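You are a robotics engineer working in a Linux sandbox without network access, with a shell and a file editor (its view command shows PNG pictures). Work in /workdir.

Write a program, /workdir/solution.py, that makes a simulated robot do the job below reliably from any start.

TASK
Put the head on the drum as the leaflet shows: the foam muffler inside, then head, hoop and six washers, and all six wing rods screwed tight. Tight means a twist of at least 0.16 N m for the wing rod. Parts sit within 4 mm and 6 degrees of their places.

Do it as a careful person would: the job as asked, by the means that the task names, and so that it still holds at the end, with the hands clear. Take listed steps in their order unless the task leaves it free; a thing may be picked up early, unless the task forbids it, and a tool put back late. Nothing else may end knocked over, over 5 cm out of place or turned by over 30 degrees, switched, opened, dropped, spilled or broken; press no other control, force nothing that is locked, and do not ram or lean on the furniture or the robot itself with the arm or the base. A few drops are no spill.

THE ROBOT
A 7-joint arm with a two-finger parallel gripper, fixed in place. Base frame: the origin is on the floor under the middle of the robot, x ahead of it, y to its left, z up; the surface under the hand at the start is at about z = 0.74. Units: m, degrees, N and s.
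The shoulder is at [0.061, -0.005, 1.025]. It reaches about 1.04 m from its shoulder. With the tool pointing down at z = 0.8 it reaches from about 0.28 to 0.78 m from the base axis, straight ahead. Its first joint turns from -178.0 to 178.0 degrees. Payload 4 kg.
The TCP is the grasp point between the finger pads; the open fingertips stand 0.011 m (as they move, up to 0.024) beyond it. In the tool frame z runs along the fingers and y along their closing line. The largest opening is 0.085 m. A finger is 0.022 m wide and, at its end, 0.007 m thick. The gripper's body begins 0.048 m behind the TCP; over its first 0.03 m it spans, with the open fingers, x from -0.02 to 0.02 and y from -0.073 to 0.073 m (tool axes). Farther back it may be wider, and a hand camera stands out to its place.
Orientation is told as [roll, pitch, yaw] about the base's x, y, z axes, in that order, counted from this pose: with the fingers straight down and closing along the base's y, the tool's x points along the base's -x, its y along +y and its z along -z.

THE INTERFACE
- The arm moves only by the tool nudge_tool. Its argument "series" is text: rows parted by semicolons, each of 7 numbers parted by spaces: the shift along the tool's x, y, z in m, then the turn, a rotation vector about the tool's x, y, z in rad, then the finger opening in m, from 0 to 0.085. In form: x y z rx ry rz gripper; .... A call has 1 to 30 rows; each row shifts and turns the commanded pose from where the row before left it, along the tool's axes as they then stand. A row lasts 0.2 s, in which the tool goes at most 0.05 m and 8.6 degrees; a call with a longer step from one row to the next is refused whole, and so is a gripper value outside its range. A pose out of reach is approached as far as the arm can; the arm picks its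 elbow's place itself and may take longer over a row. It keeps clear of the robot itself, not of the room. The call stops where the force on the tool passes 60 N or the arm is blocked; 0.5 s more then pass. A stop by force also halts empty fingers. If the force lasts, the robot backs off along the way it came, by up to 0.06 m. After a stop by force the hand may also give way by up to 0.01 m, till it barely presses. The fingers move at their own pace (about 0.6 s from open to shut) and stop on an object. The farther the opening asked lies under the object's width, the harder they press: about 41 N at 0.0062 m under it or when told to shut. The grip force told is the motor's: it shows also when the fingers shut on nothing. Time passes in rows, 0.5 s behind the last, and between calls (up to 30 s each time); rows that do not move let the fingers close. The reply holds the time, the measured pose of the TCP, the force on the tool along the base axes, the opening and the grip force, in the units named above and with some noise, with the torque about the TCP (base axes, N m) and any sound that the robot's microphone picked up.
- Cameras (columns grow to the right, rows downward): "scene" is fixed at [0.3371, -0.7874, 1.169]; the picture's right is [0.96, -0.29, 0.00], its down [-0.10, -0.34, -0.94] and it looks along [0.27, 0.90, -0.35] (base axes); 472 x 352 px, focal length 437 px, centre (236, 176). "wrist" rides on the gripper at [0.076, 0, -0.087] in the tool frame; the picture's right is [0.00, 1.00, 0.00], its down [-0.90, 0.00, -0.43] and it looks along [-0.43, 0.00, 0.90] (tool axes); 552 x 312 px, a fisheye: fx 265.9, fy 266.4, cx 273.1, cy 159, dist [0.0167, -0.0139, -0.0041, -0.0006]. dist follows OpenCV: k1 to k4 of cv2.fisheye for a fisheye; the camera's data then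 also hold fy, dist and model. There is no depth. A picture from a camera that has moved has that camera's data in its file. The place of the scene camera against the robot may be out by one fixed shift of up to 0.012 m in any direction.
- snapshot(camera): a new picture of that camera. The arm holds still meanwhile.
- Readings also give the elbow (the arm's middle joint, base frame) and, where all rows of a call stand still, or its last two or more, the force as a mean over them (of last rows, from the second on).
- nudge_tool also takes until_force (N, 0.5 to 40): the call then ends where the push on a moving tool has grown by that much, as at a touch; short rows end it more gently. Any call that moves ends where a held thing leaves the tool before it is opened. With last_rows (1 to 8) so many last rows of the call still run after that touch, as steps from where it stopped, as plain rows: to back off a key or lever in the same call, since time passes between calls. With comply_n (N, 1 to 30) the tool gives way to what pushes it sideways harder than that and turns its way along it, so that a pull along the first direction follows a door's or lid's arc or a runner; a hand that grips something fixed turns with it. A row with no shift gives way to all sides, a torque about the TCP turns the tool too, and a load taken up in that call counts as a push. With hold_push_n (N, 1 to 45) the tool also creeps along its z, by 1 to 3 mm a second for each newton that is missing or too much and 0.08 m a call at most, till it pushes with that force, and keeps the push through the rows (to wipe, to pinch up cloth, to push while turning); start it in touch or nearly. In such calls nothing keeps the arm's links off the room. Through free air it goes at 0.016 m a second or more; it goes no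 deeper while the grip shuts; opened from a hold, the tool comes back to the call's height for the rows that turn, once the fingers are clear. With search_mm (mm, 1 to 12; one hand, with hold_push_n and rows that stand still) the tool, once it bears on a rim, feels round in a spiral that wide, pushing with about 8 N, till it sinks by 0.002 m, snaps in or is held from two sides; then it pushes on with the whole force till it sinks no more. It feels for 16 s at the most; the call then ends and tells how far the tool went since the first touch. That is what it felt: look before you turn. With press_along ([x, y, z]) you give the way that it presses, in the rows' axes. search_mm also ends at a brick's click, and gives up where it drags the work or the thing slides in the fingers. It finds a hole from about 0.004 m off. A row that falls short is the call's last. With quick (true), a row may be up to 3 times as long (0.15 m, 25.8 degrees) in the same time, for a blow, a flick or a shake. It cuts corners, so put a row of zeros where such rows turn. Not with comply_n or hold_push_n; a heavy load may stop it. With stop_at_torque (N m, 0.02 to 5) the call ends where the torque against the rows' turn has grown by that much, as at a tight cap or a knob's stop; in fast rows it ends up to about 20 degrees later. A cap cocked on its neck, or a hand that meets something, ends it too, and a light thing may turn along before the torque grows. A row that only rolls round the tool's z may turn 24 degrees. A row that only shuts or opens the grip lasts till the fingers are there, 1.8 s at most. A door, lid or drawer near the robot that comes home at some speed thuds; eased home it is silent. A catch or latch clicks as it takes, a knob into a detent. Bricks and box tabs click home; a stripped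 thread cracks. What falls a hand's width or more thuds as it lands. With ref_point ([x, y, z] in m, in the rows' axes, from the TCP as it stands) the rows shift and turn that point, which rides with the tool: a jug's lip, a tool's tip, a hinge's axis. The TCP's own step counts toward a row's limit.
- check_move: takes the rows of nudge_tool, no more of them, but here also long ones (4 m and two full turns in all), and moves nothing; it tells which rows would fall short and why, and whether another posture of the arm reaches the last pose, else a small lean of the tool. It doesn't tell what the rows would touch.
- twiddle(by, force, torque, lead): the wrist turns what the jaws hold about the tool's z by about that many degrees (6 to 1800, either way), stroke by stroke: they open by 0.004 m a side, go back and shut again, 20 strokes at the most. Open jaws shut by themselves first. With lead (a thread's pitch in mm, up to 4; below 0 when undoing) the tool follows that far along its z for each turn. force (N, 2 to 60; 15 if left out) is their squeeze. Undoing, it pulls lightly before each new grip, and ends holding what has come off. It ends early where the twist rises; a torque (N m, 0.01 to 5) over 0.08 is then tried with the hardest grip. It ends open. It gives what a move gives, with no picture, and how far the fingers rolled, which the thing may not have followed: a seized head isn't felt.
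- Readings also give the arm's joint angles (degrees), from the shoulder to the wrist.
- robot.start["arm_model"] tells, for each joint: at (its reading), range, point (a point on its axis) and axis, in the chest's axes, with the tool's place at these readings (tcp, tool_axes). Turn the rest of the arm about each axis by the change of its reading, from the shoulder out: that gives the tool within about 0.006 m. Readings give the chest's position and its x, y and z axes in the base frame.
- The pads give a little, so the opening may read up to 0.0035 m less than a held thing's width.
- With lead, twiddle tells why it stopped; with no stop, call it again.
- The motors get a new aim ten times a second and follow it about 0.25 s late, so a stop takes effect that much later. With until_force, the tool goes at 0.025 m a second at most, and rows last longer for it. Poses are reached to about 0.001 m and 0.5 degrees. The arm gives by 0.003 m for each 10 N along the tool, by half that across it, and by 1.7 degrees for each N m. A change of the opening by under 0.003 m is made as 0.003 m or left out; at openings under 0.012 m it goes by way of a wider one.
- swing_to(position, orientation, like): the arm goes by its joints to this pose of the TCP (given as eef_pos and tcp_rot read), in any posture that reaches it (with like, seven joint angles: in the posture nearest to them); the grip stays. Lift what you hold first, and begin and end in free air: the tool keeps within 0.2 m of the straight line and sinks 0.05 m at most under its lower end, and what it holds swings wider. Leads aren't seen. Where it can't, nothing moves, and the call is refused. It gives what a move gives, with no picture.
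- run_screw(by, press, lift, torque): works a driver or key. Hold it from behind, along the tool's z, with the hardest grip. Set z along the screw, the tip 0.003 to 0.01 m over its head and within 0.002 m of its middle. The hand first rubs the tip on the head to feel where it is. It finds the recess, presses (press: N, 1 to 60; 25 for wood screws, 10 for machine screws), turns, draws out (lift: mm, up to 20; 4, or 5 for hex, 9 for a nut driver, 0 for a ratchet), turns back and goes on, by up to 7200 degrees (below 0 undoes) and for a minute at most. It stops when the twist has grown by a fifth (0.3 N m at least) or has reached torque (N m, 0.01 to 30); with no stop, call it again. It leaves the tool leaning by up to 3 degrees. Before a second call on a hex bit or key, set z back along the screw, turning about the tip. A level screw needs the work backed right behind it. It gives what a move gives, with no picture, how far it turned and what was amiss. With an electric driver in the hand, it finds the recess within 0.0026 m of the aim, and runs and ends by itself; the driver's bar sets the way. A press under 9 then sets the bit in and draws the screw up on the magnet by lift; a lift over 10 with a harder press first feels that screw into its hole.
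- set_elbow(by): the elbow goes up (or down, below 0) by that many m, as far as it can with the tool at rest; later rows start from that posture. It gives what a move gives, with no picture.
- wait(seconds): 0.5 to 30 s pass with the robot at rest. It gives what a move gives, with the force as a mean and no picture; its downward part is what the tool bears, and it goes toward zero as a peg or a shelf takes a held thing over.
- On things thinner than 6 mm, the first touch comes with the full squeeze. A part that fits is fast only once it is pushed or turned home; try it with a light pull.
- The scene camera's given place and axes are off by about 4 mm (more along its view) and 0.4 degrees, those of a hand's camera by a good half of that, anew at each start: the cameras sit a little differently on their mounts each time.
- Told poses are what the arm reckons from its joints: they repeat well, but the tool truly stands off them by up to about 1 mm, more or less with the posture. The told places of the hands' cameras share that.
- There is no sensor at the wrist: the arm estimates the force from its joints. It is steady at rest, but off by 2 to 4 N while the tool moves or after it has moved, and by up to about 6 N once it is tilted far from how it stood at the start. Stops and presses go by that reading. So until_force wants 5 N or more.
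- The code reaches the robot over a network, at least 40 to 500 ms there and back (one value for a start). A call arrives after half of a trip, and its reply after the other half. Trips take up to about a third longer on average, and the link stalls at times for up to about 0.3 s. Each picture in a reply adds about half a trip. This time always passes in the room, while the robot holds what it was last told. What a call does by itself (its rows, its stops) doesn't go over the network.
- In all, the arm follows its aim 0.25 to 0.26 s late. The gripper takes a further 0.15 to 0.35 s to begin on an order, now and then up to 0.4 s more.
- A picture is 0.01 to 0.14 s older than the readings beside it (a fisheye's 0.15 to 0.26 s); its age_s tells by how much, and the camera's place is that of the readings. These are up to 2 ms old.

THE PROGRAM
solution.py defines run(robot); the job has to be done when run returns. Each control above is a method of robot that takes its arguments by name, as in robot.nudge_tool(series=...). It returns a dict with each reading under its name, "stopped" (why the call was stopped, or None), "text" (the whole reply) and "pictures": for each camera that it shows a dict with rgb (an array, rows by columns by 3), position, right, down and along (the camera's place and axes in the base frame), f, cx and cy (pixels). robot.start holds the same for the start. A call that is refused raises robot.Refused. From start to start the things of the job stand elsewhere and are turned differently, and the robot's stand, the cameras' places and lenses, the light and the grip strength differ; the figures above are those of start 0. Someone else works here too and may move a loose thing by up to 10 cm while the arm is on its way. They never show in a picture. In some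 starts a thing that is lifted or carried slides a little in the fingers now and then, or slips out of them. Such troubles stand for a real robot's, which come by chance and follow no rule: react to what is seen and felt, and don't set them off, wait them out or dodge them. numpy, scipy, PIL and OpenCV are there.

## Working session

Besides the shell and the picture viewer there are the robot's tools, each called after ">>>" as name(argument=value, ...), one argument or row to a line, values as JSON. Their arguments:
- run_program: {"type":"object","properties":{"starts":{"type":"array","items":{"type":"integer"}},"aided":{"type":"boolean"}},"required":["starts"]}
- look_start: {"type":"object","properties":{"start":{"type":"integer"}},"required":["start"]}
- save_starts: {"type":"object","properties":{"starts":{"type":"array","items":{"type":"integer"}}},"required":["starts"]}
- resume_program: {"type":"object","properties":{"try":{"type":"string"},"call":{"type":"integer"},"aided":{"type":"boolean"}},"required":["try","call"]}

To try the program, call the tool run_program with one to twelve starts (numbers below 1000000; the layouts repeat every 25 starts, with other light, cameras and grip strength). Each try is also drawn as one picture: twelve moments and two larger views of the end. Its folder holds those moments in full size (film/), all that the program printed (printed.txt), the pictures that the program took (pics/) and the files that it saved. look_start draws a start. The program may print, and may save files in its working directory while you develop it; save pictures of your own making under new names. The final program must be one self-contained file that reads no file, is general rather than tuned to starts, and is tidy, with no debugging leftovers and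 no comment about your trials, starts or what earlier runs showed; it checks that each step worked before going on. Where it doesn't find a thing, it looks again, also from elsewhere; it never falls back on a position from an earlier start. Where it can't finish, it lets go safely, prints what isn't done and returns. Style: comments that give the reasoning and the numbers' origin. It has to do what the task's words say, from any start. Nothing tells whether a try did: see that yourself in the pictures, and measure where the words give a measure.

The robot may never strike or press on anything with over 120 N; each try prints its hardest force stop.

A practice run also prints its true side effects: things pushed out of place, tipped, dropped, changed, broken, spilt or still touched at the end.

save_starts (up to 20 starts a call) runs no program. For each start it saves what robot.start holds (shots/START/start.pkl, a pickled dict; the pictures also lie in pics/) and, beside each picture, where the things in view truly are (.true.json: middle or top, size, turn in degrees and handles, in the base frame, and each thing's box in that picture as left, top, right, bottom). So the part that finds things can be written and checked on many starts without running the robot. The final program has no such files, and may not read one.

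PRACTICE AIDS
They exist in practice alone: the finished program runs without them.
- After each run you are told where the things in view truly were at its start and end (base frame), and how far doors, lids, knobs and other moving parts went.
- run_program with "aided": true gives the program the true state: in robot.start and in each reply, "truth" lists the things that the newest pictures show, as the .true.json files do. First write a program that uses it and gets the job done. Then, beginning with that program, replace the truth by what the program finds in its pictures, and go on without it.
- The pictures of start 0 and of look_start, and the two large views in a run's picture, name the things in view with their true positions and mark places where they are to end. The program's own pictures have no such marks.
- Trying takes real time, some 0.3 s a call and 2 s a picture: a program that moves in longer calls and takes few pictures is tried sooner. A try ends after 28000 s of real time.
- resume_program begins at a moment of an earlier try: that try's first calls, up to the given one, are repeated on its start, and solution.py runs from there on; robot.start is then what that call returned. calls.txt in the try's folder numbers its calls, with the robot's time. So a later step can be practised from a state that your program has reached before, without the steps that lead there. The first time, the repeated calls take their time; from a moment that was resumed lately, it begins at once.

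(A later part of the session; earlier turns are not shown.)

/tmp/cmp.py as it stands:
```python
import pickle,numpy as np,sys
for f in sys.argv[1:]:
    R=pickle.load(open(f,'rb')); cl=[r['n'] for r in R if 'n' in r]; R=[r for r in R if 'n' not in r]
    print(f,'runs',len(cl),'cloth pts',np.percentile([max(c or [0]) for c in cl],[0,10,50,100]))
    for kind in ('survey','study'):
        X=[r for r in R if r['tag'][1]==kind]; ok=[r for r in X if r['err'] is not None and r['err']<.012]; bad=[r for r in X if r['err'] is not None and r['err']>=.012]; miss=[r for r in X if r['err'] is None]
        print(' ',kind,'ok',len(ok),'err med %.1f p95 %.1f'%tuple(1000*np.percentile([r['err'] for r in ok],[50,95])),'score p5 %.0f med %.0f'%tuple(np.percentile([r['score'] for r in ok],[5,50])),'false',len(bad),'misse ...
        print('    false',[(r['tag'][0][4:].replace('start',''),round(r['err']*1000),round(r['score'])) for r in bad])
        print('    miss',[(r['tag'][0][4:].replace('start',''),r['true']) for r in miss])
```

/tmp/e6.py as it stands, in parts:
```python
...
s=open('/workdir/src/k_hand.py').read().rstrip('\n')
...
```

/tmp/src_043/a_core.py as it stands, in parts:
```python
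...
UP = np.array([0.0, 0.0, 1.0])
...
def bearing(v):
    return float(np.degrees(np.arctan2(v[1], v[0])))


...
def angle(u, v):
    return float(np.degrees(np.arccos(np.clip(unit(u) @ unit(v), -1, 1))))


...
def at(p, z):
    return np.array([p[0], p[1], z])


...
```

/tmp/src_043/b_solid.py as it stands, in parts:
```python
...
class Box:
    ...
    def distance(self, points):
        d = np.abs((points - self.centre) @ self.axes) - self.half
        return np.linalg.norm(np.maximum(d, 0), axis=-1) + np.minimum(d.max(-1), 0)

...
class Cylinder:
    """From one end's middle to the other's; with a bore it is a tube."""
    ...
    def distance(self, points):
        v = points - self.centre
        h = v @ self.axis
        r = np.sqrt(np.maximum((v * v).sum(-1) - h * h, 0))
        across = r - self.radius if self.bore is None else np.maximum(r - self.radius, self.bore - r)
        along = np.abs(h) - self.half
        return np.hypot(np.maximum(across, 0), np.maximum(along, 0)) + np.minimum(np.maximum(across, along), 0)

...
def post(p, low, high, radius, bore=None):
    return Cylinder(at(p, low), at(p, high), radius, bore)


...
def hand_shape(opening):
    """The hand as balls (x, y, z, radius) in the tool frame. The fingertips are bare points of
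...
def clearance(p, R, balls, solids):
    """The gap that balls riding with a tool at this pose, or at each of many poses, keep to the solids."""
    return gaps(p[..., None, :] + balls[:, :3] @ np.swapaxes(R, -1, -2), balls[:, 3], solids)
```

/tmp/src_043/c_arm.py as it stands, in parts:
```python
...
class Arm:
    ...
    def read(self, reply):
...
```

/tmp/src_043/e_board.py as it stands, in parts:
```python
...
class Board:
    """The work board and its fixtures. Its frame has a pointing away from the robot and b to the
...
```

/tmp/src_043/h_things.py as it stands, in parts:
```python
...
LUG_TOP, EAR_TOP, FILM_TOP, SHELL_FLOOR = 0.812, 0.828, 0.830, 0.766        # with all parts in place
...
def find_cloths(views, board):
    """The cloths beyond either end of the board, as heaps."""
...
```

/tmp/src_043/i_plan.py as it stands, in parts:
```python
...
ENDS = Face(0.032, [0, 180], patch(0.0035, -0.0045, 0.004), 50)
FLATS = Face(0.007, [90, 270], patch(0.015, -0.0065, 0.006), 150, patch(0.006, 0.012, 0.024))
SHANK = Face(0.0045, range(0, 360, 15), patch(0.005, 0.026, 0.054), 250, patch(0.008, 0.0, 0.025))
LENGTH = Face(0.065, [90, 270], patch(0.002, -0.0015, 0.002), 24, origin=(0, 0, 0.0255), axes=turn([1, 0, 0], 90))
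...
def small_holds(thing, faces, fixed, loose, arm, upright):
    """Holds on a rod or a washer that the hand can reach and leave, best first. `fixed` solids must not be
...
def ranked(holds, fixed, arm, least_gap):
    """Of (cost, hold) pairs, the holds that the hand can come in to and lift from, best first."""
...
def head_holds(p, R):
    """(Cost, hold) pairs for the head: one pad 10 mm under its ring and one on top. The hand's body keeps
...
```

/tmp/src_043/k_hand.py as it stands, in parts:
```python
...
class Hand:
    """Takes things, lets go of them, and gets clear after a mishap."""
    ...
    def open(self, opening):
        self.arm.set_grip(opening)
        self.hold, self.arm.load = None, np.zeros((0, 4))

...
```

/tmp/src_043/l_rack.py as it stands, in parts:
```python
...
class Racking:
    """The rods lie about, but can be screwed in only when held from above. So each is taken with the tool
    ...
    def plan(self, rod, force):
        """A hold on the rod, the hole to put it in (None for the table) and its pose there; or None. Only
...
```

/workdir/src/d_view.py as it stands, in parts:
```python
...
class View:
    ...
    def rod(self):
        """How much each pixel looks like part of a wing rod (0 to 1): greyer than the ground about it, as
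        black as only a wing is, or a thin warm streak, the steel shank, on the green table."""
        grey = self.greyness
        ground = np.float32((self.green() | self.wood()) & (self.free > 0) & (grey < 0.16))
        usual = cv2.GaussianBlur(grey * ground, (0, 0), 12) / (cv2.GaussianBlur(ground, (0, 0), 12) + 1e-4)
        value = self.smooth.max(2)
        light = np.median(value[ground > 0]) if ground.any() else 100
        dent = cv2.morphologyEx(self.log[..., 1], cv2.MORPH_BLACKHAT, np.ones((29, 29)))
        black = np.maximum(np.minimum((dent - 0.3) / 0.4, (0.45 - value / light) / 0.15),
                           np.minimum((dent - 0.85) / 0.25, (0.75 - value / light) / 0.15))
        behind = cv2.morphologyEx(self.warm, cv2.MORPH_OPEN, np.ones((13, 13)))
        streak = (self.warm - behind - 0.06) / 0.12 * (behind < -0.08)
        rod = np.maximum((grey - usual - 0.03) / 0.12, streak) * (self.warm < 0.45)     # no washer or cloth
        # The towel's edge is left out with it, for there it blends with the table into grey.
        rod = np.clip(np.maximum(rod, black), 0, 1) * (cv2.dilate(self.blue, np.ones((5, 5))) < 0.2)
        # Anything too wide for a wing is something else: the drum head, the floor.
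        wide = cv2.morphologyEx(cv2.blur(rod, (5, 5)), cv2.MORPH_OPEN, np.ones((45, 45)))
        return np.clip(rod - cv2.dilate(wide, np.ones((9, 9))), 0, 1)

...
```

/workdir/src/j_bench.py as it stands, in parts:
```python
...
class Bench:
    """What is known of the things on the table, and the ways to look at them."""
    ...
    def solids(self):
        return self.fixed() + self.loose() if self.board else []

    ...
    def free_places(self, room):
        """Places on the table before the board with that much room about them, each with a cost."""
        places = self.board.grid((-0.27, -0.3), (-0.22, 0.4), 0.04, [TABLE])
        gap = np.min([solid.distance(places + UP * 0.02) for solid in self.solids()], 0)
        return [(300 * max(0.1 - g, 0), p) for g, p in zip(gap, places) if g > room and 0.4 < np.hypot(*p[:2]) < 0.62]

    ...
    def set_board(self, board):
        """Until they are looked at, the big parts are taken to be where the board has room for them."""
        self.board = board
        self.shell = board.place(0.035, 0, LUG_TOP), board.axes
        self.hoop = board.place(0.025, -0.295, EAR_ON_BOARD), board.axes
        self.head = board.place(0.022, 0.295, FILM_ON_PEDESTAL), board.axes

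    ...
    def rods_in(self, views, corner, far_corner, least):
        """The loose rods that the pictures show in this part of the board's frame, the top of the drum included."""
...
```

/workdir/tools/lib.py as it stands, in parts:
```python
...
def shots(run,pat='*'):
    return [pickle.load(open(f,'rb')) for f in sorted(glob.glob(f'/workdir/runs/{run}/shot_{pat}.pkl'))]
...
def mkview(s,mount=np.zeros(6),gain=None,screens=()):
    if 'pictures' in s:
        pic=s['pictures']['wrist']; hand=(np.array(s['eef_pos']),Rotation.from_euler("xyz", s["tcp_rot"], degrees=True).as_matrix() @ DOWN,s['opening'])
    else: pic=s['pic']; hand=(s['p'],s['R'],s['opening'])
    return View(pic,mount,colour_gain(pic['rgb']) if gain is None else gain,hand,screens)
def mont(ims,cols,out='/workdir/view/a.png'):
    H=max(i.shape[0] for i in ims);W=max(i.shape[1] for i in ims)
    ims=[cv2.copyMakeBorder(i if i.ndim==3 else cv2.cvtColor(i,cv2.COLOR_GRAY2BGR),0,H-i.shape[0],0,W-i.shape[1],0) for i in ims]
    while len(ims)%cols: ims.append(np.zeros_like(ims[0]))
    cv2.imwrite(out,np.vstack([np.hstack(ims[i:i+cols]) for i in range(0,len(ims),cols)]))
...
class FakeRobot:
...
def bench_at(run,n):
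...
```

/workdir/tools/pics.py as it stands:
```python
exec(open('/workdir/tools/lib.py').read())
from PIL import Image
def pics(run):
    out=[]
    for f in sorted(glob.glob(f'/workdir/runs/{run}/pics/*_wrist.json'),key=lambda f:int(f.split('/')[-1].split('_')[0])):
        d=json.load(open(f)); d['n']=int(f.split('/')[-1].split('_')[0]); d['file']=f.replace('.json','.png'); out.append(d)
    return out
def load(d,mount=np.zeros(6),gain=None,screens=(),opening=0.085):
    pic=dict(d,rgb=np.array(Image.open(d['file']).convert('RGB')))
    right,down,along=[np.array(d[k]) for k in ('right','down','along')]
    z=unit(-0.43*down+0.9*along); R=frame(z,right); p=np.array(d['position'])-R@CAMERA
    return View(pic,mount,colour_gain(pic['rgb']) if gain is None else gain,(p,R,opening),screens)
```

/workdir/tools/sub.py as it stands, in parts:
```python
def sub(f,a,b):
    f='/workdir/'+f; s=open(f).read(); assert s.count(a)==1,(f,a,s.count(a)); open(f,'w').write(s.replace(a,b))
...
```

```bash
cd /workdir && python3 - <<'E'
import pickle
for r in pickle.load(open('/tmp/new.pkl','rb')):
    if '342' in r['tag'][0] and 'err' in r and r['true'][1]>.42: print(r)
E
awk '/===== standing/,/===== drawing/' runs/042_start342/log.txt | grep -v "^   down\|^   shut\|^   lifted\|probe\|hover\|in hand\|^hole\|hole [0-9] tilt\|rows" | cut -c1-150 | tail -42
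```

```text
{'tag': ('041_start342', 'survey'), 'true': (0.484, 0.447, 0.749), 'err': np.float64(0.0016601885783864762), 'score': np.float64(501.8382547379867), 'c': array([0.48236834, 0.44670056, 0.74906513])}
{'tag': ('041_start342', 'study', 75), 'true': (0.484, 0.447, 0.749), 'err': np.float64(0.001294886412974956), 'score': np.float64(557.9445282917104), 'c': array([0.4839385 , 0.44648439, 0.75018621])}
{'tag': ('041_start342', 'study', 123), 'true': (0.484, 0.447, 0.749), 'err': np.float64(0.0007661452095246014), 'score': np.float64(574.4836572469442), 'c': array([0.48406418, 0.44624993, 0.7488577 ])}
{'tag': ('041_start342', 'study', 126), 'true': (0.471, 0.454, 0.749), 'err': np.float64(0.0012826022517451027), 'score': np.float64(463.0120032246855), 'c': array([0.47073388, 0.45292121, 0.74964068])}
{'tag': ('042_start342', 'survey'), 'true': (0.484, 0.447, 0.749), 'err': np.float64(0.0025854126754332367), 'score': np.float64(507.6657939790318), 'c': array([0.48277909, 0.44779847, 0.74686548])}
{'tag': ('042_start342', 'study', 81), 'true': (0.484, 0.447, 0.749), 'err': np.float64(0.0021862107427118934), 'score': np.float64(500.2365463184326), 'c': array([0.48433768, 0.4466694 , 0.74686548])}
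{'tag': ('042_start342', 'study', 131), 'true': (0.484, 0.447, 0.749), 'err': np.float64(0.0010358088968721087), 'score': np.float64(592.5963208536493), 'c': array([0.48306834, 0.44665854, 0.74929716])}
{'tag': ('042_start342', 'study', 131), 'true': (0.484, 0.447, 0.748), 'err': None, 'score': 0, 'c': None}
PLAN w 0.032 lean 6 theta 90 cam -1.0 way [0. 0. 1.] inner [ 0.0015 -0.      0.0205] hole 3 heading -45  cpu 37
study shot 50 t 413.1 cpu 39
      rod [-42 157 761] hole None tilt 96 m 320 s 0.79 err [ 0.3 -0.8 -0.1] tilt 96 yaw -0
PLAN w 0.032 lean 21 theta 75 cam 1.0 way [0. 0. 1.] inner [-0.0055 -0.      0.0217] hole 5 heading -15  cpu 40
study shot 55 t 470.9 cpu 44
      rod [-237  419  747] hole None tilt 96 m 436 s 0.57 err [ 0.3 -0.3 -0.1] tilt 96 yaw -0
      rod [-245  330  747] hole None tilt 96 m 403 s 0.46 err [ 2.  -1.  -0.1] tilt 96 yaw 1
PLAN w 0.032 lean 6 theta 90 cam -1.0 way [0. 0. 1.] inner [-0.0005 -0.      0.0205] hole 0 heading 60  cpu 45
   SWING [ 23.  24.   8. 105.  -4.  52.   2.] -> [ 12.  11.   2. 123. 129. -46. -72.] 11s goal [ 10.  40.  -0. 133.  82. -34. -12.]
study shot 60 t 547.6 cpu 49
      rod [-247  331  747] hole None tilt 96 m 435 s 0.48 err [ 0.8 -0.3 -0.1] tilt 96 yaw 1
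PLAN w 0.032 lean 51 theta 45 cam 0.7 way [0. 0. 1.] inner [-0.0076 -0.      0.0209] hole 4 heading 75  cpu 51
aligned 4
survey shot 78 t 665.6 cpu 59
      rod [-175  483  747] hole None tilt 96 m 104 s 0.55 err [-0.9  1.  -2.1] tilt 95 yaw 1
study shot 81 t 682.0 cpu 64
      REJ [-174  481  750] hole None tilt 91 m 126 s 0.47 err [ 0.1 -0.8  0.7] tilt 95 yaw -1
      REJ [-173  480  755] hole None tilt 109 m 110 s 0.42 err [ 0.8 -2.3  6.2] tilt 95 yaw -0
aligned 4
survey shot 97 t 758.7 cpu 79
      REJ [-156  170  794] hole None tilt 32 m 96 s 0.33 err [-13.2   1.3   4.3] tilt 0 yaw -5
      REJ [-155  170  794] hole None tilt 31 m 96 s 0.35 err [-13.    1.3   4.2] tilt 0 yaw -4
      REJ [-175  482  749] hole None tilt 99 m 85 s 0.61 err [-1.1  0.3  0.5] tilt 94 yaw 3
      REJ [-175  481  750] hole None tilt 96 m 81 s 0.58 err [-0.4 -0.7  0.8] tilt 95 yaw -2
      REJ [-130  175  795] hole None tilt 33 m 91 s 0.32 err [12.6  5.9  5.2] tilt 0 yaw -10
aligned 4
survey shot 125 t 902.8 cpu 91
      rod [-125  218  826] hole None tilt 132 m 148 s 0.37 err [17.1  0.7 35.8] tilt 0 yaw -5
      rod [-175  482  749] hole None tilt 96 m 120 s 0.61 err [-0.5 -0.1  0.9] tilt 94 yaw -1
study shot 128 t 919.6 cpu 96
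      REJ [-155  217  797] hole None tilt 33 m 114 s 0.41 err [-12.9  -0.1   6.8] tilt 0 yaw -0
      REJ [-155  210  795] hole None tilt 35 m 115 s 0.36 err [-12.4  -7.4   4.6] tilt 0 yaw 6
      REJ [-156  218  794] hole None tilt 34 m 114 s 0.37 err [-13.7   0.7   4.2] tilt 0 yaw -3
study shot 131 t 940.5 cpu 98
      rod [-175  482  750] hole None tilt 96 m 182 s 0.61 err [-1.  -0.5  1.1] tilt 95 yaw -1
PLAN w 0.065 lean 6 theta 90 cam -0.0 way [0. 0. 1.] inner [-0.008  -0.0255  0.0138] hole None heading -11  cpu 100
study shot 134 t 997.6 cpu 103
      rod [-246  370  747] hole None tilt 96 m 435 s 0.47 err [ 1.1 -0.1 -0.1] tilt 96 yaw 1
PLAN w 0.032 lean 51 theta 45 cam 0.7 way [0. 0. 1.] inner [-0.0076 -0.      0.0209] hole 2 heading 135  cpu 105
aligned 0
survey shot 153 t 1112.5 cpu 111
===== drawing the drum within reach t 1112.5 cpu 111
```

```bash
cd /workdir && cat > tools/evplan.py <<'E'
import sys,os,re
exec(open('/workdir/tools/lib.py').read())
LOG=lambda *a:None
def views_of(b,ss):
    scr=list(b.board.solids)+[post(b.shell[0], Board.TOP, 0.829, 0.1015),Cylinder(b.head[0] - 0.013 * b.head[1][:, 2], b.head[0], 0.107)]
    return [mkview(s,b.mount,b.gain,scr) for s in ss]
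def desc(pl): return pl and 'w%.0f %s%s'%(pl[0].width*1000,pl[1],'c'*int(pl[0].crowded))
for d in sorted(glob.glob('/workdir/runs/04[12]_start*'))[int(sys.argv[1])::2]:
    run=d.split('/')[-1]; log=open(d+'/log.txt').read()
    if run=='041_start336': continue
    n=int(re.search(r'^survey shot (\d+)',log,re.M).group(1))
    b,_=bench_at(run,n+1); b0,_=bench_at(run,n); b.shell,b.head,b.hoop=b0.shell,b0.head,b0.hoop
    ss=[s for s in [shots(run,'%03d'%i)[0] for i in range(2,n+1)] if s['pic']['position'][2]>1.0]
    v=views_of(b,ss); b.cloths=cl=find_cloths(v,b.board)
    b.rods=b.rods_in(v,(-0.35, -0.25), (0.03, 0.55),375); b.rods=[r for r in b.rods if r.p[2]<.8 or abs(r.axis[2])<.9]
    out=[]
    head,b.head=b.head,None
    for b.cloths in ([],cl):
        H=ranked(head_holds(*head),b.solids(),b.arm,-0.001); out.append((len(H),round(bearing(H[0].R[:,2])) if H else None))
    b.head=at(b.shell[0],FILM_TOP),np.eye(3)
    rk=Racking(Hand(b))
    for rod in list(b.rods):
        if cl[0].distance(rod.p)>.075: continue
        r=[]
        for b.cloths in ([],cl): r.append(desc(rk.plan(rod,False) or rk.plan(rod,True)))
        out.append((round(float(cl[0].distance(rod.p))*1000),*r))
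    print(run[4:],int(run[-3:])%25,out,len(b.free_places(.06)),flush=True)
E
(OMP_NUM_THREADS=1 python3 tools/evplan.py 0 & OMP_NUM_THREADS=1 python3 tools/evplan.py 1; wait) 2>&1 | tail -30
```

```text
start327 2 [(7, 60), (7, 60), (72, 'w32 2', 'w32 2'), (72, 'w4 None', 'w4 None'), (72, 'w32 0', 'w32 0'), (23, 'w32 1', 'w4 None'), (72, 'w4 None', 'w4 None'), (72, None, None)] 15
start325 0 [(7, 60), (7, 60), (72, 'w32 None', 'w32 None'), (72, 'w65 None', 'w65 None'), (72, 'w4 None', 'w4 None'), (72, 'w7 3', 'w7 3'), (64, 'w7 4', 'w7 4')] 17
start339 14 [(5, 60), (5, 60), (72, 'w4 None', 'w4 None'), (72, None, None), (72, None, None), (72, 'w32 5', 'w32 5'), (72, 'w32 5', 'w32 5'), (72, 'w32 5', 'w32 5')] 9
start340 15 [(4, 60), (4, 60), (72, 'w65 None', 'w65 None'), (72, 'w65 None', 'w65 None'), (72, 'w4 None', 'w4 None'), (72, 'w32 0', 'w32 0'), (72, 'w4 None', 'w4 None')] 21
start342 17 [(4, 64), (4, 64), (72, 'w32 5', 'w32 3'), (72, 'w4 None', 'w4 None'), (72, 'w32 5', 'w32 2'), (11, 'w32 5', 'w4 Nonec'), (72, 'w32 1', 'w32 1')] 20
start341 16 [(7, 60), (7, 60), (72, None, None), (72, 'w4 None', 'w4 None'), (72, 'w4 None', 'w4 None'), (72, 'w32 0', 'w32 0'), (72, 'w7 0', 'w7 0')] 15
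start344 19 [(4, 64), (4, 64), (72, 'w32 1', 'w32 1'), (72, 'w32 1', 'w32 1'), (72, 'w32 1', 'w32 1'), (52, 'w32 1', 'w4 None'), (72, 'w4 None', 'w4 None'), (72, 'w32 1', 'w32 1')] 17
start343 18 [(7, 60), (7, 60), (72, 'w32 5', 'w32 5'), (72, 'w32 2', 'w32 2'), (13, 'w4 None', 'w4 None')] 19
start346 21 [(6, 52), (6, 52), (72, 'w4 None', 'w4 None'), (49, 'w65 None', 'w65 Nonec'), (72, 'w32 4', 'w32 4'), (72, 'w4 None', 'w4 None'), (72, 'w4 None', 'w4 None')] 20
start345 20 [(5, 52), (5, 52), (72, 'w32 5', 'w32 5'), (69, 'w32 5', 'w32 5'), (72, 'w32 5', 'w32 5'), (72, 'w4 None', 'w4 None'), (72, 'w32 3', 'w32 3'), (72, 'w4 None', 'w4 None')] 20
start336 11 [(7, 60), (7, 60), (72, 'w32 0', 'w32 0'), (72, 'w32 5', 'w32 1'), (10, 'w32 0', 'w4 None'), (72, 'w32 None', 'w32 None')] 22
start348 23 [(5, 60), (5, 60), (72, 'w32 None', 'w32 None'), (72, 'w32 4', 'w32 4'), (72, 'w32 1', 'w32 1'), (47, 'w32 None', 'w4 None'), (72, 'w32 4', 'w32 4')] 17
start342 17 [(4, 64), (4, 64), (72, 'w32 1', 'w32 1'), (72, 'w4 None', 'w4 None'), (72, 'w32 5', 'w32 2'), (7, 'w32 5', 'w32 0c'), (72, 'w32 1', 'w32 1')] 20
start346 21 [(6, 52), (6, 52), (72, 'w4 None', 'w4 None'), (49, 'w65 None', 'w65 Nonec'), (72, 'w32 4', 'w32 4'), (72, 'w4 None', 'w4 None'), (72, 'w7 None', 'w7 None')] 20
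start351 1 [(7, 59), (7, 59), (72, 'w4 None', 'w4 None'), (72, 'w32 5', 'w32 5'), (72, 'w32 5', 'w32 5'), (72, 'w65 None', 'w65 None'), (14, 'w32 None', 'w32 Nonec'), (72, 'w4 None', 'w4 None')] 12
start349 24 [(4, 64), (4, 64), (59, 'w32 0', 'w32 0'), (72, 'w32 0', 'w32 0'), (72, 'w32 None', 'w32 None'), (72, 'w32 4', 'w32 4'), (72, 'w7 1', 'w7 1'), (8, 'w32 None', 'w32 Nonec')] 18
start354 4 [(7, 60), (7, 60), (72, 'w32 2', 'w32 2'), (72, 'w32 2', 'w32 2'), (35, 'w4 None', 'w4 Nonec'), (48, 'w32 2', 'w32 4'), (72, 'w65 None', 'w65 None')] 15
start353 3 [(4, 64), (4, 64), (72, 'w32 1', 'w32 1'), (72, 'w65 None', 'w65 Nonec'), (72, 'w32 4', 'w32 4'), (72, 'w4 None', 'w4 None')] 13
start357 7 [(4, 64), (4, 64), (72, 'w4 None', 'w4 None'), (72, 'w32 5', 'w32 5'), (72, 'w32 5', 'w32 2'), (56, 'w32 1', 'w32 1'), (72, 'w32 5', 'w32 1')] 16
start356 6 [(7, 15), (7, 15), (72, 'w32 1', 'w32 1'), (72, 'w32 1', 'w32 1'), (72, 'w32 2', 'w32 2'), (72, None, None)] 19
start362 12 [(4, 64), (4, 64), (72, 'w32 4', 'w32 1'), (72, 'w4 None', 'w4 None'), (72, 'w32 2', 'w32 1'), (72, 'w32 2', 'w32 2'), (33, 'w32 2', 'w4 None')] 13
start359 9 [(7, 60), (7, 60), (72, 'w32 None', 'w32 None'), (72, 'w32 1', 'w32 1'), (72, 'w65 None', 'w65 None'), (35, None, None), (26, 'w32 None', 'w32 Nonec')] 11
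start363 13 [(7, 60), (7, 60), (72, 'w4 None', 'w4 None'), (72, 'w4 None', 'w4 None'), (72, 'w32 3', 'w32 3'), (69, 'w4 None', 'w4 None'), (72, 'w32 None', 'w32 None')] 11
```

```bash
cd /workdir && awk '$2>95 && $2<300' runs/043_start378/calls.txt | awk '{printf "%s:%s:%s ", $1,$2,substr($4,1,4)}' | cut -c1-2600; echo; cat > /tmp/a.py <<'E'
exec(open('/workdir/tools/pics.py').read())
P=pics('043_start378')
T={int(l.split()[0]):float(l.split()[1]) for l in open('/workdir/runs/043_start378/calls.txt')}
sel=[d for d in P if 85<T.get(d['n'],0)<330]
print([(d['n'],T[d['n']]) for d in sel])
ims=[]
for d in sel:
    im=cv2.resize(cv2.imread(d['file']),None,fx=.55,fy=.55); cv2.putText(im,'%.0f'%T[d['n']],(5,18),0,.6,(0,255,255),2); ims.append(im)
mont(ims[:25],5)
E
python3 /tmp/a.py
```

```text
77:95.1:nudg 78:96.1:wait 79:96.2:snap 80:99.9:nudg 81:101.6:set_ 82:102.4:nudg 83:103.4:wait 84:103.5:snap 85:107.7:nudg 86:108.8:wait 87:108.9:snap 88:113.6:nudg 89:114.6:nudg 90:116.6:nudg 91:117.8:nudg 92:119.6:nudg 93:120.5:nudg 94:121.6:wait 95:123.0:nudg 96:124.0:nudg 97:124.7:nudg 98:128.2:nudg 99:129.5:nudg 100:131.1:nudg 101:132.3:nudg 102:133.9:nudg 103:136.1:nudg 104:136.9:nudg 105:137.9:wait 106:138.0:snap 107:139.5:nudg 108:140.3:nudg 109:141.3:wait 110:141.4:snap 111:144.4:nudg 112:146.3:nudg 113:147.4:wait 114:147.5:snap 115:151.9:nudg 116:153.3:set_ 117:154.1:nudg 118:155.2:wait 119:155.3:snap 120:159.4:nudg 121:160.2:nudg 122:161.2:wait 123:161.3:snap 124:165.9:nudg 125:166.9:nudg 126:169.0:nudg 127:170.2:nudg 128:171.9:nudg 129:174.2:nudg 130:175.3:wait 131:176.2:nudg 132:177.6:nudg 133:179.6:nudg 134:180.4:nudg 135:181.4:wait 136:181.5:snap 137:183.0:nudg 138:183.8:nudg 139:184.8:wait 140:184.9:snap 141:187.8:nudg 142:188.8:nudg 143:189.9:wait 144:190.0:snap 145:193.6:nudg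 146:195.6:set_ 147:196.4:nudg 148:197.5:wait 149:197.6:snap 150:200.8:nudg 151:201.6:nudg 152:202.7:wait 153:202.8:snap 154:207.5:nudg 155:208.4:nudg 156:210.6:nudg 157:211.7:nudg 158:213.6:nudg 159:215.5:nudg 160:216.6:wait 161:217.6:nudg 162:219.0:nudg 163:220.8:nudg 164:221.6:nudg 165:222.7:wait 166:222.7:snap 167:224.3:nudg 168:225.1:nudg 169:226.2:wait 170:226.2:snap 171:229.0:nudg 172:230.0:nudg 173:231.1:wait 174:231.2:snap 175:234.9:nudg 176:237.5:set_ 177:238.3:nudg 178:239.3:wait 179:239.4:snap 180:242.7:nudg 181:243.8:wait 182:243.9:snap 183:248.8:nudg 184:249.7:nudg 185:251.8:nudg 186:253.2:nudg 187:255.7:nudg 188:257.7:nudg 189:260.7:nudg 190:262.1:nudg 191:264.0:nudg 192:265.4:nudg 193:267.0:nudg 194:269.0:nudg 195:270.1:wait 196:270.2:snap 197:271.6:nudg 198:272.4:nudg 199:273.5:wait 200:273.5:snap 201:275.3:nudg 202:276.4:nudg 203:277.5:wait 204:277.6:snap 205:279.0:nudg 206:279.8:nudg 207:280.9:wait 208:280.9:snap 209:282.3:nudg 210:283.1:nudg 211:284.2:wait 212:284.2:snap 213:286.2:nudg 214:287.3:wait 215:287.4:snap 216:288.9:nudg 217:289.7:nudg 218:290.8:wait 219:290.9:snap 220:298.8:nudg 

[(70, 87.6), (75, 91.1), (80, 99.9), (85, 107.7), (90, 116.6), (95, 123.0), (101, 132.3), (105, 137.9), (128, 171.9), (132, 177.6), (137, 183.0), (143, 189.9), (147, 196.4), (162, 219.0), (167, 224.3), (171, 229.0), (177, 238.3), (181, 243.8), (196, 270.2), (200, 273.5), (205, 279.0), (210, 283.1), (214, 287.3), (229, 316.9), (234, 328.0)]
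```

View /workdir/view/a.png

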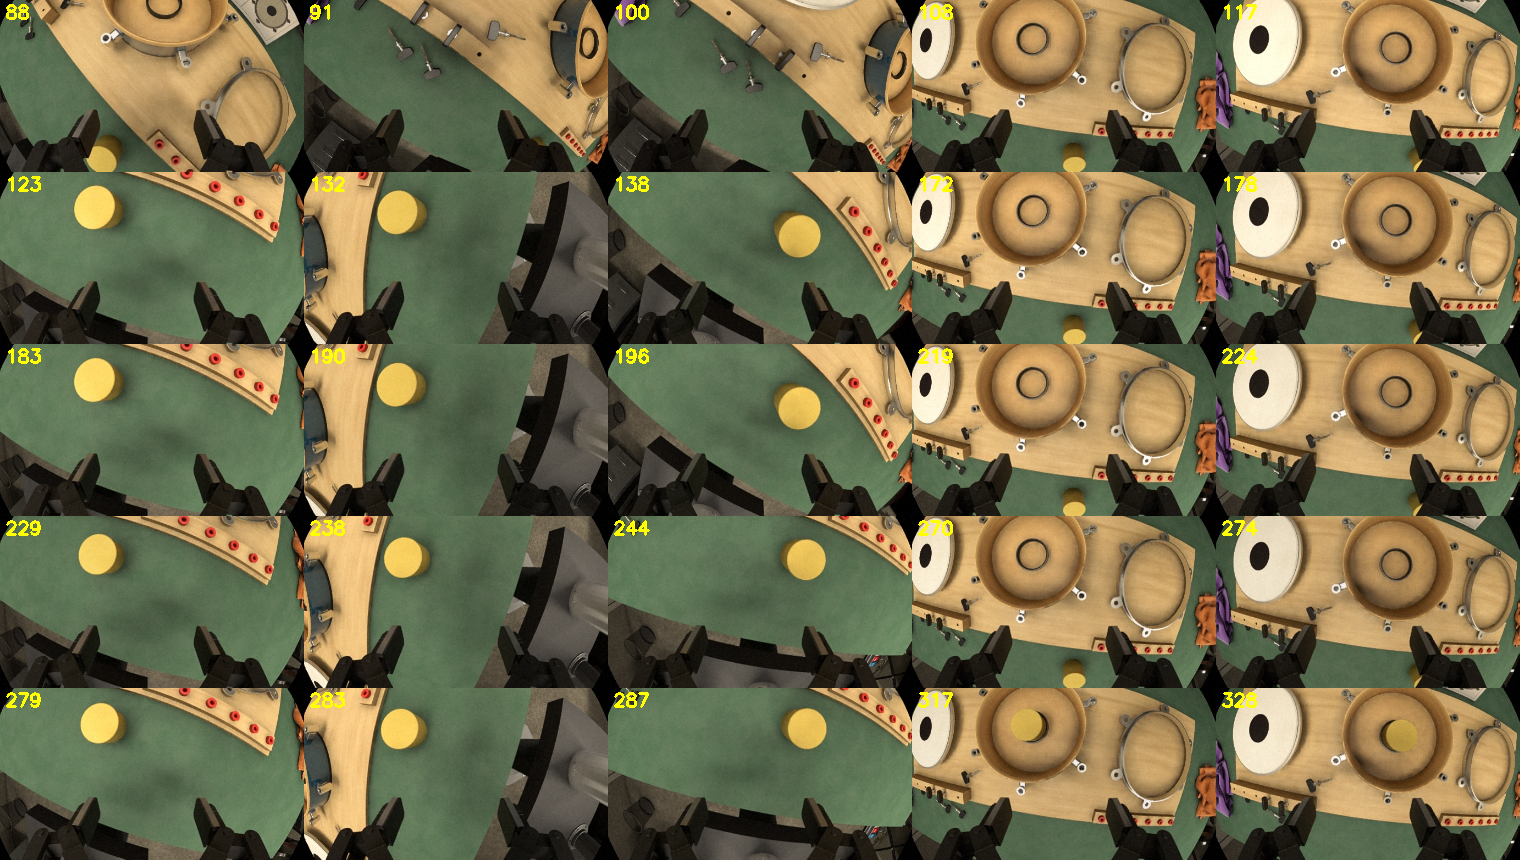

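```bash
cd /workdir && for d in runs/04[012]_start*; do awk '/===== the muffler/,/===== the head/' $d/log.txt | grep "shut\|lifted\|MISHAP" | sed 's/.*op \([0-9.]*\) \([0-9.]*\) .*/\1:\2/' | tr '\n' ' ' | cut -c1-150 | sed "s|^|${d:9} |"; echo; done | grep . | column -c 200 | cut -c1-220; grep -h "held thing left" runs/04[0123]_start*/printed.txt runs/04[01]_start*/log.txt | grep -o "row [0-9]*" | sort | uniq -c
```

```text
      1 row 1
      3 row 11
      6 row 3
      3 row 5
      4 row 6
     11 row 7
      3 row 9bash: column: command not found
```

```bash
cd /workdir && for d in runs/04[012]_start*; do echo -n "${d:14} "; awk '/===== the muffler/,/===== the head/' $d/log.txt | grep "shut\|lifted\|MISHAP" | sed 's/.*op \([0-9.]*\) \([0-9.]*\) .*/\1:\2/;s/MISHAP.*/M/' | tr '\n' ' ' ; echo -n "| "; done | fold -w 200; echo; grep -h -B3 "held thing left.*t [0-9]" runs/0[34]*/log.txt | grep MISHAP -B2 | grep -v "^--" | cut -c1-20,60-140 | head -50
```

```text
276 | 277 | 278 | 279 | 283 | 288 | 290 | 299 | 305 | 306 | 325 0.0405:7.2 0.04:7.7 | 327 0.0381:0.0 M 0.0411:9.5 0.0408:6.5 | 336 0.0409:7.1 0.0401:5.3 M M 0.0395:3.5 0.0384:0.3 M M | 339 0.0409:7.9 
0.0409:6.6 0.0409:8.4 0.0409:7.0 | 340 0.0391:3.1 0.0399:7.2 M 0.0399:3.5 0.0399:7.7 | 341 0.0423:8.1 0.0409:6.4 | 342 0.0404:7.3 0.0404:6.6 | 343 0.0432:9.0 0.0408:6.3 | 344 0.0409:7.1 0.0403:6.7 | 3
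45 0.0396:6.3 0.04:8.0 | 346 0.0408:8.2 0.0404:6.9 | 348 0.0399:5.8 0.0403:7.1 | 336 0.0409:6.2 0.0405:7.5 | 342 0.0404:7.7 0.0404:7.0 | 346 0.04:7.8 0.04:7.4 | 349 0.04:7.5 0.04:6.9 | 351 0.0407:7.5 
0.0407:6.8 0.0407:7.3 0.0407:6.5 0.0405:6.8 0.0405:6.7 | 353 0.0403:7.1 0.0403:6.1 | 354 0.0404:6.5 0.0404:7.6 | 356 0.0415:8.0 0.0403:6.8 | 357 0.0428:9.0 0.0409:7.3 | 359 0.0411:7.4 0.0407:6.4 | 362
 0.0406:7.0 0.0406:6.7 | 363 0.0403:6.7 0.0403:7.0 | 
   shut | p [ 0.5266F [-1.  -1.   1.6] op 0.0408 7.8 q [  3  40  12 101 -11  40  44] t 133.0  
   lifted | p [ 0.520.3 -1.  -1.2] op 0.038 0.1 q [  5  33  14  98 -10  50  43] t 134.9 STOP stopped 
MISHAP the move was ng left the tool; the commanded pose is now the measured one t 134.9
   shut | p [ 0.4699F [0.7 0.9 3.3] op 0.0413 8.3 q [ -8  37   2 112  -3  31  57] t 116.1  
   lifted | p [ 0.46 [ 1.1 -0.1 -0.2] op 0.0403 6.5 q [ -8  28   2 109  -2  43  56] t 118.1  
MISHAP the move was ng left the tool; the commanded pose is now the measured one t 120.1
   shut | p [0.4886  0.5 7.4] op 0.032 27.7 q [  67   61    8   89   52   58 -143] t 410.5  
   lifted | p [0.488 -0.3  0.3] op 0.0 22.3 q [  67   56    8   90   51   60 -139] t 411.9 STOP stopp
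MISHAP the move was ng left the tool; the commanded pose is now the measured one t 411.9
   shut | p [ 0.3885F [ 1.  -1.2 -0.8] op 0.0152 13.0 q [-30  35  -7 122  10  23  84] t 2026.5  
   lifted | p [ 0.38] F [ 0.3 -0.8 -0.4] op 0.0152 13.1 q [-32  28 -10 120   8  32  86] t 2028.2  
MISHAP the move was ing left the tool; the commanded pose is now the measured one t 2030.6
   shut | p [0.4661 -0.6 -1.6  3.4] op 0.0032 27.5 q [ 53  58 -15  72  44  58  36] t 387.3  
   lifted | p [0.466 -2.7  0.6] op 0.0 26.2 q [ 52  56 -16  72  43  60  37] t 388.5 STOP stopped in r
MISHAP the move was ng left the tool; the commanded pose is now the measured one t 388.5
   shut | p [ 0.5758F [-0.2  0.1  3.5] op 0.0388 7.3 q [-18  47   4  83  -4  50 -22] t 141.4  
   lifted | p [ 0.570.4 -0.4 -2.1] op 0.0437 20.1 q [-17  46   4  83  -4  51 -22] t 142.2 STOP stoppe
MISHAP the move was ng left the tool; the commanded pose is now the measured one t 142.2
   shut | p [ 0.516 F [-1.4 -0.3  0.6] op 0.0158 15.0 q [  6  39  13 104 -13  39  12] t 750.1  
   lifted | p [ 0.512.1  0.3 -0.7] op 0.0119 0.1 q [  7  35  14 102 -11  44  11] t 751.5 STOP stopped
MISHAP the move was ng left the tool; the commanded pose is now the measured one t 751.5
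   shut | p [ 0.38940.1 0.9 0.5] op 0.0157 8.4 q [-54  43 -12 101  14  37  80] t 1158.8  
   lifted | p [ 0.381.2  1.6 -1.1] op 0.0119 0.1 q [-55  38 -14  99  12  44  82] t 1160.5 STOP stoppe
MISHAP the move was ng left the tool; the commanded pose is now the measured one t 1160.5
   shut | p [0.4062 -0.6  1.3  5.2] op 0.0408 6.9 q [ 49  40  -5 104  23  24 -42] t 123.1  
   lifted | p [0.406 [0.3 0.8 0. ] op 0.0401 7.5 q [ 46  33  -9 100  19  35 -38] t 125.0  
MISHAP the move was ng left the tool; the commanded pose is now the measured one t 126.3
   shut | p [ 0.3625 2.1 -2.   4.4] op 0.0408 6.6 q [  2  35  10 121   5  37  33] t 185.8  
   lifted | p [ 0.36] F [ 1.2 -2.4  0.8] op 0.0408 6.8 q [  2  26  11 118   6  49  34] t 187.8  
MISHAP the move was ng left the tool; the commanded pose is now the measured one t 189.4
   shut | p [0.4514 -0.9 -1.1  4.6] op 0.0035 26.9 q [  36   42   21  108  -16   38 -128] t 336.4  
   lifted | p [0.452 -1.   0.2] op 0.0 23.7 q [  37   39   22  107  -15   42 -129] t 337.6 STOP stopp
MISHAP the move was ng left the tool; the commanded pose is now the measured one t 337.6
   shut | p [0.581  2.1 0.3 0. ] op 0.0049 28.2 q [ 20  47  21  91 -30  46 -87] t 527.0  
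   lifted | p [0.5800.2 1.2] op 0.0 24.5 q [ 22  42  23  90 -28  51 -89] t 528.6 STOP stopped in row 
MISHAP the move was ng left the tool; the commanded pose is now the measured one t 528.6
   shut | p [0.4069 -0.7  1.2  5.7] op 0.0391 12.2 q [ 48  40  -6 104  22  24 -42] t 121.6  
   lifted | p [0.4062.1 2.3] op 0.0381 0.0 q [ 46  33 -10 100  19  35 -38] t 124.5 STOP stopped in ro
MISHAP the move was ng left the tool; the commanded pose is now the measured one t 124.5
   shut | p [0.5272 -0.6 -1.8  2.8] op 0.04 3.4 q [ 18  40  16 101 -16  41   6] t 120.3  
   lifted | p [0.526  0.7 -0.9] op 0.0382 0.6 q [ 20  34  18  98 -13  49   4] t 122.0 STOP stopped in
MISHAP the move was ng left the tool; the commanded pose is now the measured one t 122.0
   shut | p [0.4274 0.6 2.  2.7] op 0.0391 7.3 q [ -5  34 -13 120  16  27  24] t 133.6  
   lifted | p [0.427  0.2 -1.6] op 0.0415 0.0 q [ -8  26 -18 117  12  39  28] t 136.4 STOP stopped in
MISHAP the move was ng left the tool; the commanded pose is now the measured one t 136.4
   shut | p [ 0.5115-2.5  1.5  4.4] op 0.0412 7.6 q [  1  41  20 103 -21  40  16] t 152.8  
   lifted | p [ 0.511.7  1.8  1.2] op 0.0384 0.1 q [  3  34  23 100 -17  50  12] t 155.4 STOP stopped
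MISHAP the move was ng left the tool; the commanded pose is now the measured one t 155.4
   shut | p [0.4456 -0.5 -1.8  1. ] op 0.0048 29.8 q [ 42  55  -6  74   2  57 -33] t 456.3  
   lifted | p [0.445 -0.8 -0.1] op 0.0 26.8 q [ 42  51  -6  72   2  62 -33] t 458.1 STOP stopped in r
```

```bash
cd /workdir && python3 - <<'E'
exec(open('/workdir/tools/sub.py').read())
sub('src/d_view.py',"""        rod = np.clip(np.maximum(rod, black), 0, 1) * (cv2.dilate(self.blue, np.ones((5, 5))) < 0.2)
""","""        towel = cv2.dilate(cv2.erode(self.blue, np.ones((5, 5))), np.ones((9, 9)))
        rod = np.clip(np.maximum(rod, black), 0, 1) * (np.maximum(self.blue, towel) < 0.2)
""")
E
cat > /tmp/a.py <<'E'
exec(open('/workdir/tools/pics.py').read())
LOG=lambda *a:None
P=pics('043_start385'); N={d['n']:d for d in P}
b=Bench(FakeRobot(385)); b.mount,b.gain,bd=pickle.load(open('/tmp/b385.pkl','rb')); b.set_board(Board(*bd))
scr=list(b.board.solids)+[post(b.shell[0], Board.TOP, 0.829, 0.1015),Cylinder(b.head[0] - 0.013 * b.head[1][:, 2], b.head[0], 0.107)]
views=[load(N[n],b.mount,b.gain,scr) for n in N if 60<=n<=104]
b.cloths=find_cloths(views,b.board)
b.rods=[r for r in b.rods_in(views,(-0.35, -0.25), (0.03, 0.55),250) if r.p[2]<.8]
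for r in b.rods: print((r.p+r.axis*.0255).round(3),round(r.merit),round(r.share,2))
b.head=at(b.shell[0],FILM_TOP),np.eye(3)
rk=Racking(Hand(b)); rod=max(b.rods,key=lambda r:r.p[1]); b.rods=[rod]
for force in (False,True):
    pl=rk.plan(rod,force); print(force,pl and (pl[0].width,pl[0].crowded,pl[1],pl[0].p,round(angle(pl[0].R[:,2],-UP)),pl[0].inner_p))
for force in (False,):
  for h in islice(small_holds(rod,(ENDS,FLATS,SHANK,LENGTH),b.board.solids,b.cloths,b.arm,False),8): print(h.width,h.crowded,round(angle(h.R[:,2],-UP)),h.inner_p, clearance(h.p,h.R,hand_shape(h.opening),b.cloths))
E
(OMP_NUM_THREADS=1 python3 /tmp/a.py & OMP_NUM_THREADS=1 python3 tools/evrods.py /workdir/src /tmp/new.pkl; wait) 2>&1 | tail -20; python3 /tmp/cmp.py /tmp/new.pkl | cut -c1-420
```

```text
[0.458 0.362 0.747] 410 0.47
[0.449 0.255 0.747] 401 0.45
[0.4   0.334 0.747] 372 0.49
[0.433 0.423 0.747] 362 0.53
False (0.0045, np.False_, None, array([0.4297, 0.4111, 0.7666]), 6, array([0.0395, 0.    , 0.0184]))
True (0.032, np.True_, 1, array([0.4405, 0.4496, 0.7664]), 21, array([-0.0055,  0.    ,  0.0217]))
0.0045 False 6 [0.0395 0.     0.0184] 0.0011551146200861062
0.0045 False 6 [-0.0395 -0.      0.0184] 0.0011551146200861062
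0.0045 False 9 [0.0402 0.     0.0286] 0.0003126713875899467
0.0045 False 9 [-0.0402 -0.      0.0286] 0.0003126713875899467
0.0045 False 24 [ 0.0342 -0.      0.0402] 0.00014840021912287948
0.0045 False 24 [-0.0342 -0.      0.0402] 0.00014840021912287948
0.0045 False 16 [0.0435 0.     0.0204] -3.255926320022695e-05
0.0045 False 16 [-0.0435  0.      0.0204] -3.255926320022695e-05
/tmp/new.pkl runs 46 cloth pts [ 504.   523.5  737.  1040. ]
  survey ok 223 err med 1.3 p95 3.1 score p5 445 med 614 false 12 missed 7
    false [('278', 38, 341), ('327', 29, 369), ('336', 346, 498), ('336', 23, 429), ('336', 23, 298), ('336', 72, 256), ('348', 39, 342), ('346', 25, 370), ('351', 16, 398), ('353', 36, 340), ('253', 38, 319), ('258', 237, 289)]
    miss [('327', (0.54, 0.311, 0.764)), ('336', (0.491, 0.361, 0.747)), ('336', (0.474, 0.262, 0.747)), ('336', (0.665, 0.062, 0.761)), ('336', (0.484, 0.113, 0.747)), ('346', (0.475, 0.041, 0.752)), ('351', (0.537, 0.222, 0.789))]
  study ok 45 err med 1.3 p95 7.4 score p5 344 med 634 false 20 missed 9
    false [('336', 19, 577), ('336', 19, 560), ('336', 22, 625), ('336', 18, 541), ('336', 22, 646), ('336', 19, 553), ('336', 22, 609), ('336', 18, 549), ('336', 22, 610), ('336', 19, 546), ('336', 22, 627), ('336', 18, 538), ('336', 23, 493), ('336', 18, 571), ('342', 30, 361), ('336', 40, 290), ('342', 39, 347), ('349', 32, 367), ('359', 30, 288), ('259', 42, 392)]
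    miss [('336', (0.491, 0.361, 0.747)), ('336', (0.491, 0.361, 0.747)), ('336', (0.487, 0.365, 0.747)), ('336', (0.486, 0.365, 0.747)), ('336', (0.486, 0.365, 0.747)), ('336', (0.486, 0.365, 0.747)), ('336', (0.486, 0.366, 0.747)), ('336', (0.486, 0.364, 0.747)), ('342', (0.484, 0.447, 0.748))]
```

```bash
cd /workdir && python3 tools/final.py; python3 -c "import solution"; diff /tmp/sol_043.py solution.py; cp solution.py /tmp/sol_044.py; cp -r src /tmp/src_044
```

```text
/workdir/solution.py 2677 lines; over 120: []
unused in seek {'score'}
603c603
<     # table -0.21, -0.24; wood 0.18, -0.35; foam 0.13, -0.65; washers 0.9, -0.2; shirt 0.6, -0.5.
---
>     # table -0.21, -0.24; wood 0.18, -0.35; foam 0.13, -0.65; washers 0.9, -0.2; shirt 0.6, -0.5; towel 0.4, 0.5.
635c635
<         return np.float32(self.warm > 0.42)
---
>         return np.float32((self.warm > 0.42) | (self.warm > 0.15) & (self.blue > 0.2))
652,653c652,655
<         rod = np.clip(np.maximum(rod, black), 0, 1)
<         # Anything too wide for a wing is something else: the drum head, a cloth, the floor.
---
>         # The towel's edge is left out with it, for there it blends with the table into grey.
>         towel = cv2.dilate(cv2.erode(self.blue, np.ones((5, 5))), np.ones((9, 9)))
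>         rod = np.clip(np.maximum(rod, black), 0, 1) * (np.maximum(self.blue, towel) < 0.2)
>         # Anything too wide for a wing is something else: the drum head, the floor.
655c657
<         return np.clip(rod - cv2.dilate(wide, np.ones((9, 9))), 0, 1) * (self.blue < 0.2)
---
>         return np.clip(rod - cv2.dilate(wide, np.ones((9, 9))), 0, 1)
963c965,966
<     return (cv2.GaussianBlur(view.rod, (0, 0), 1.0) - 0.4) * view.free
---
>     """What each pixel says for a rod or against it; a cloth says less, for a rod may reach under its edge."""
>     return (cv2.GaussianBlur(view.rod + 0.25 * view.cloth, (0, 0), 1.0) - 0.4) * view.free
1672c1675
<         others = self.parts() + self.cloths + [solid for rod in self.racked() for solid in rod.solids]
---
>         others = self.parts() + [solid for rod in self.racked() for solid in rod.solids]
```

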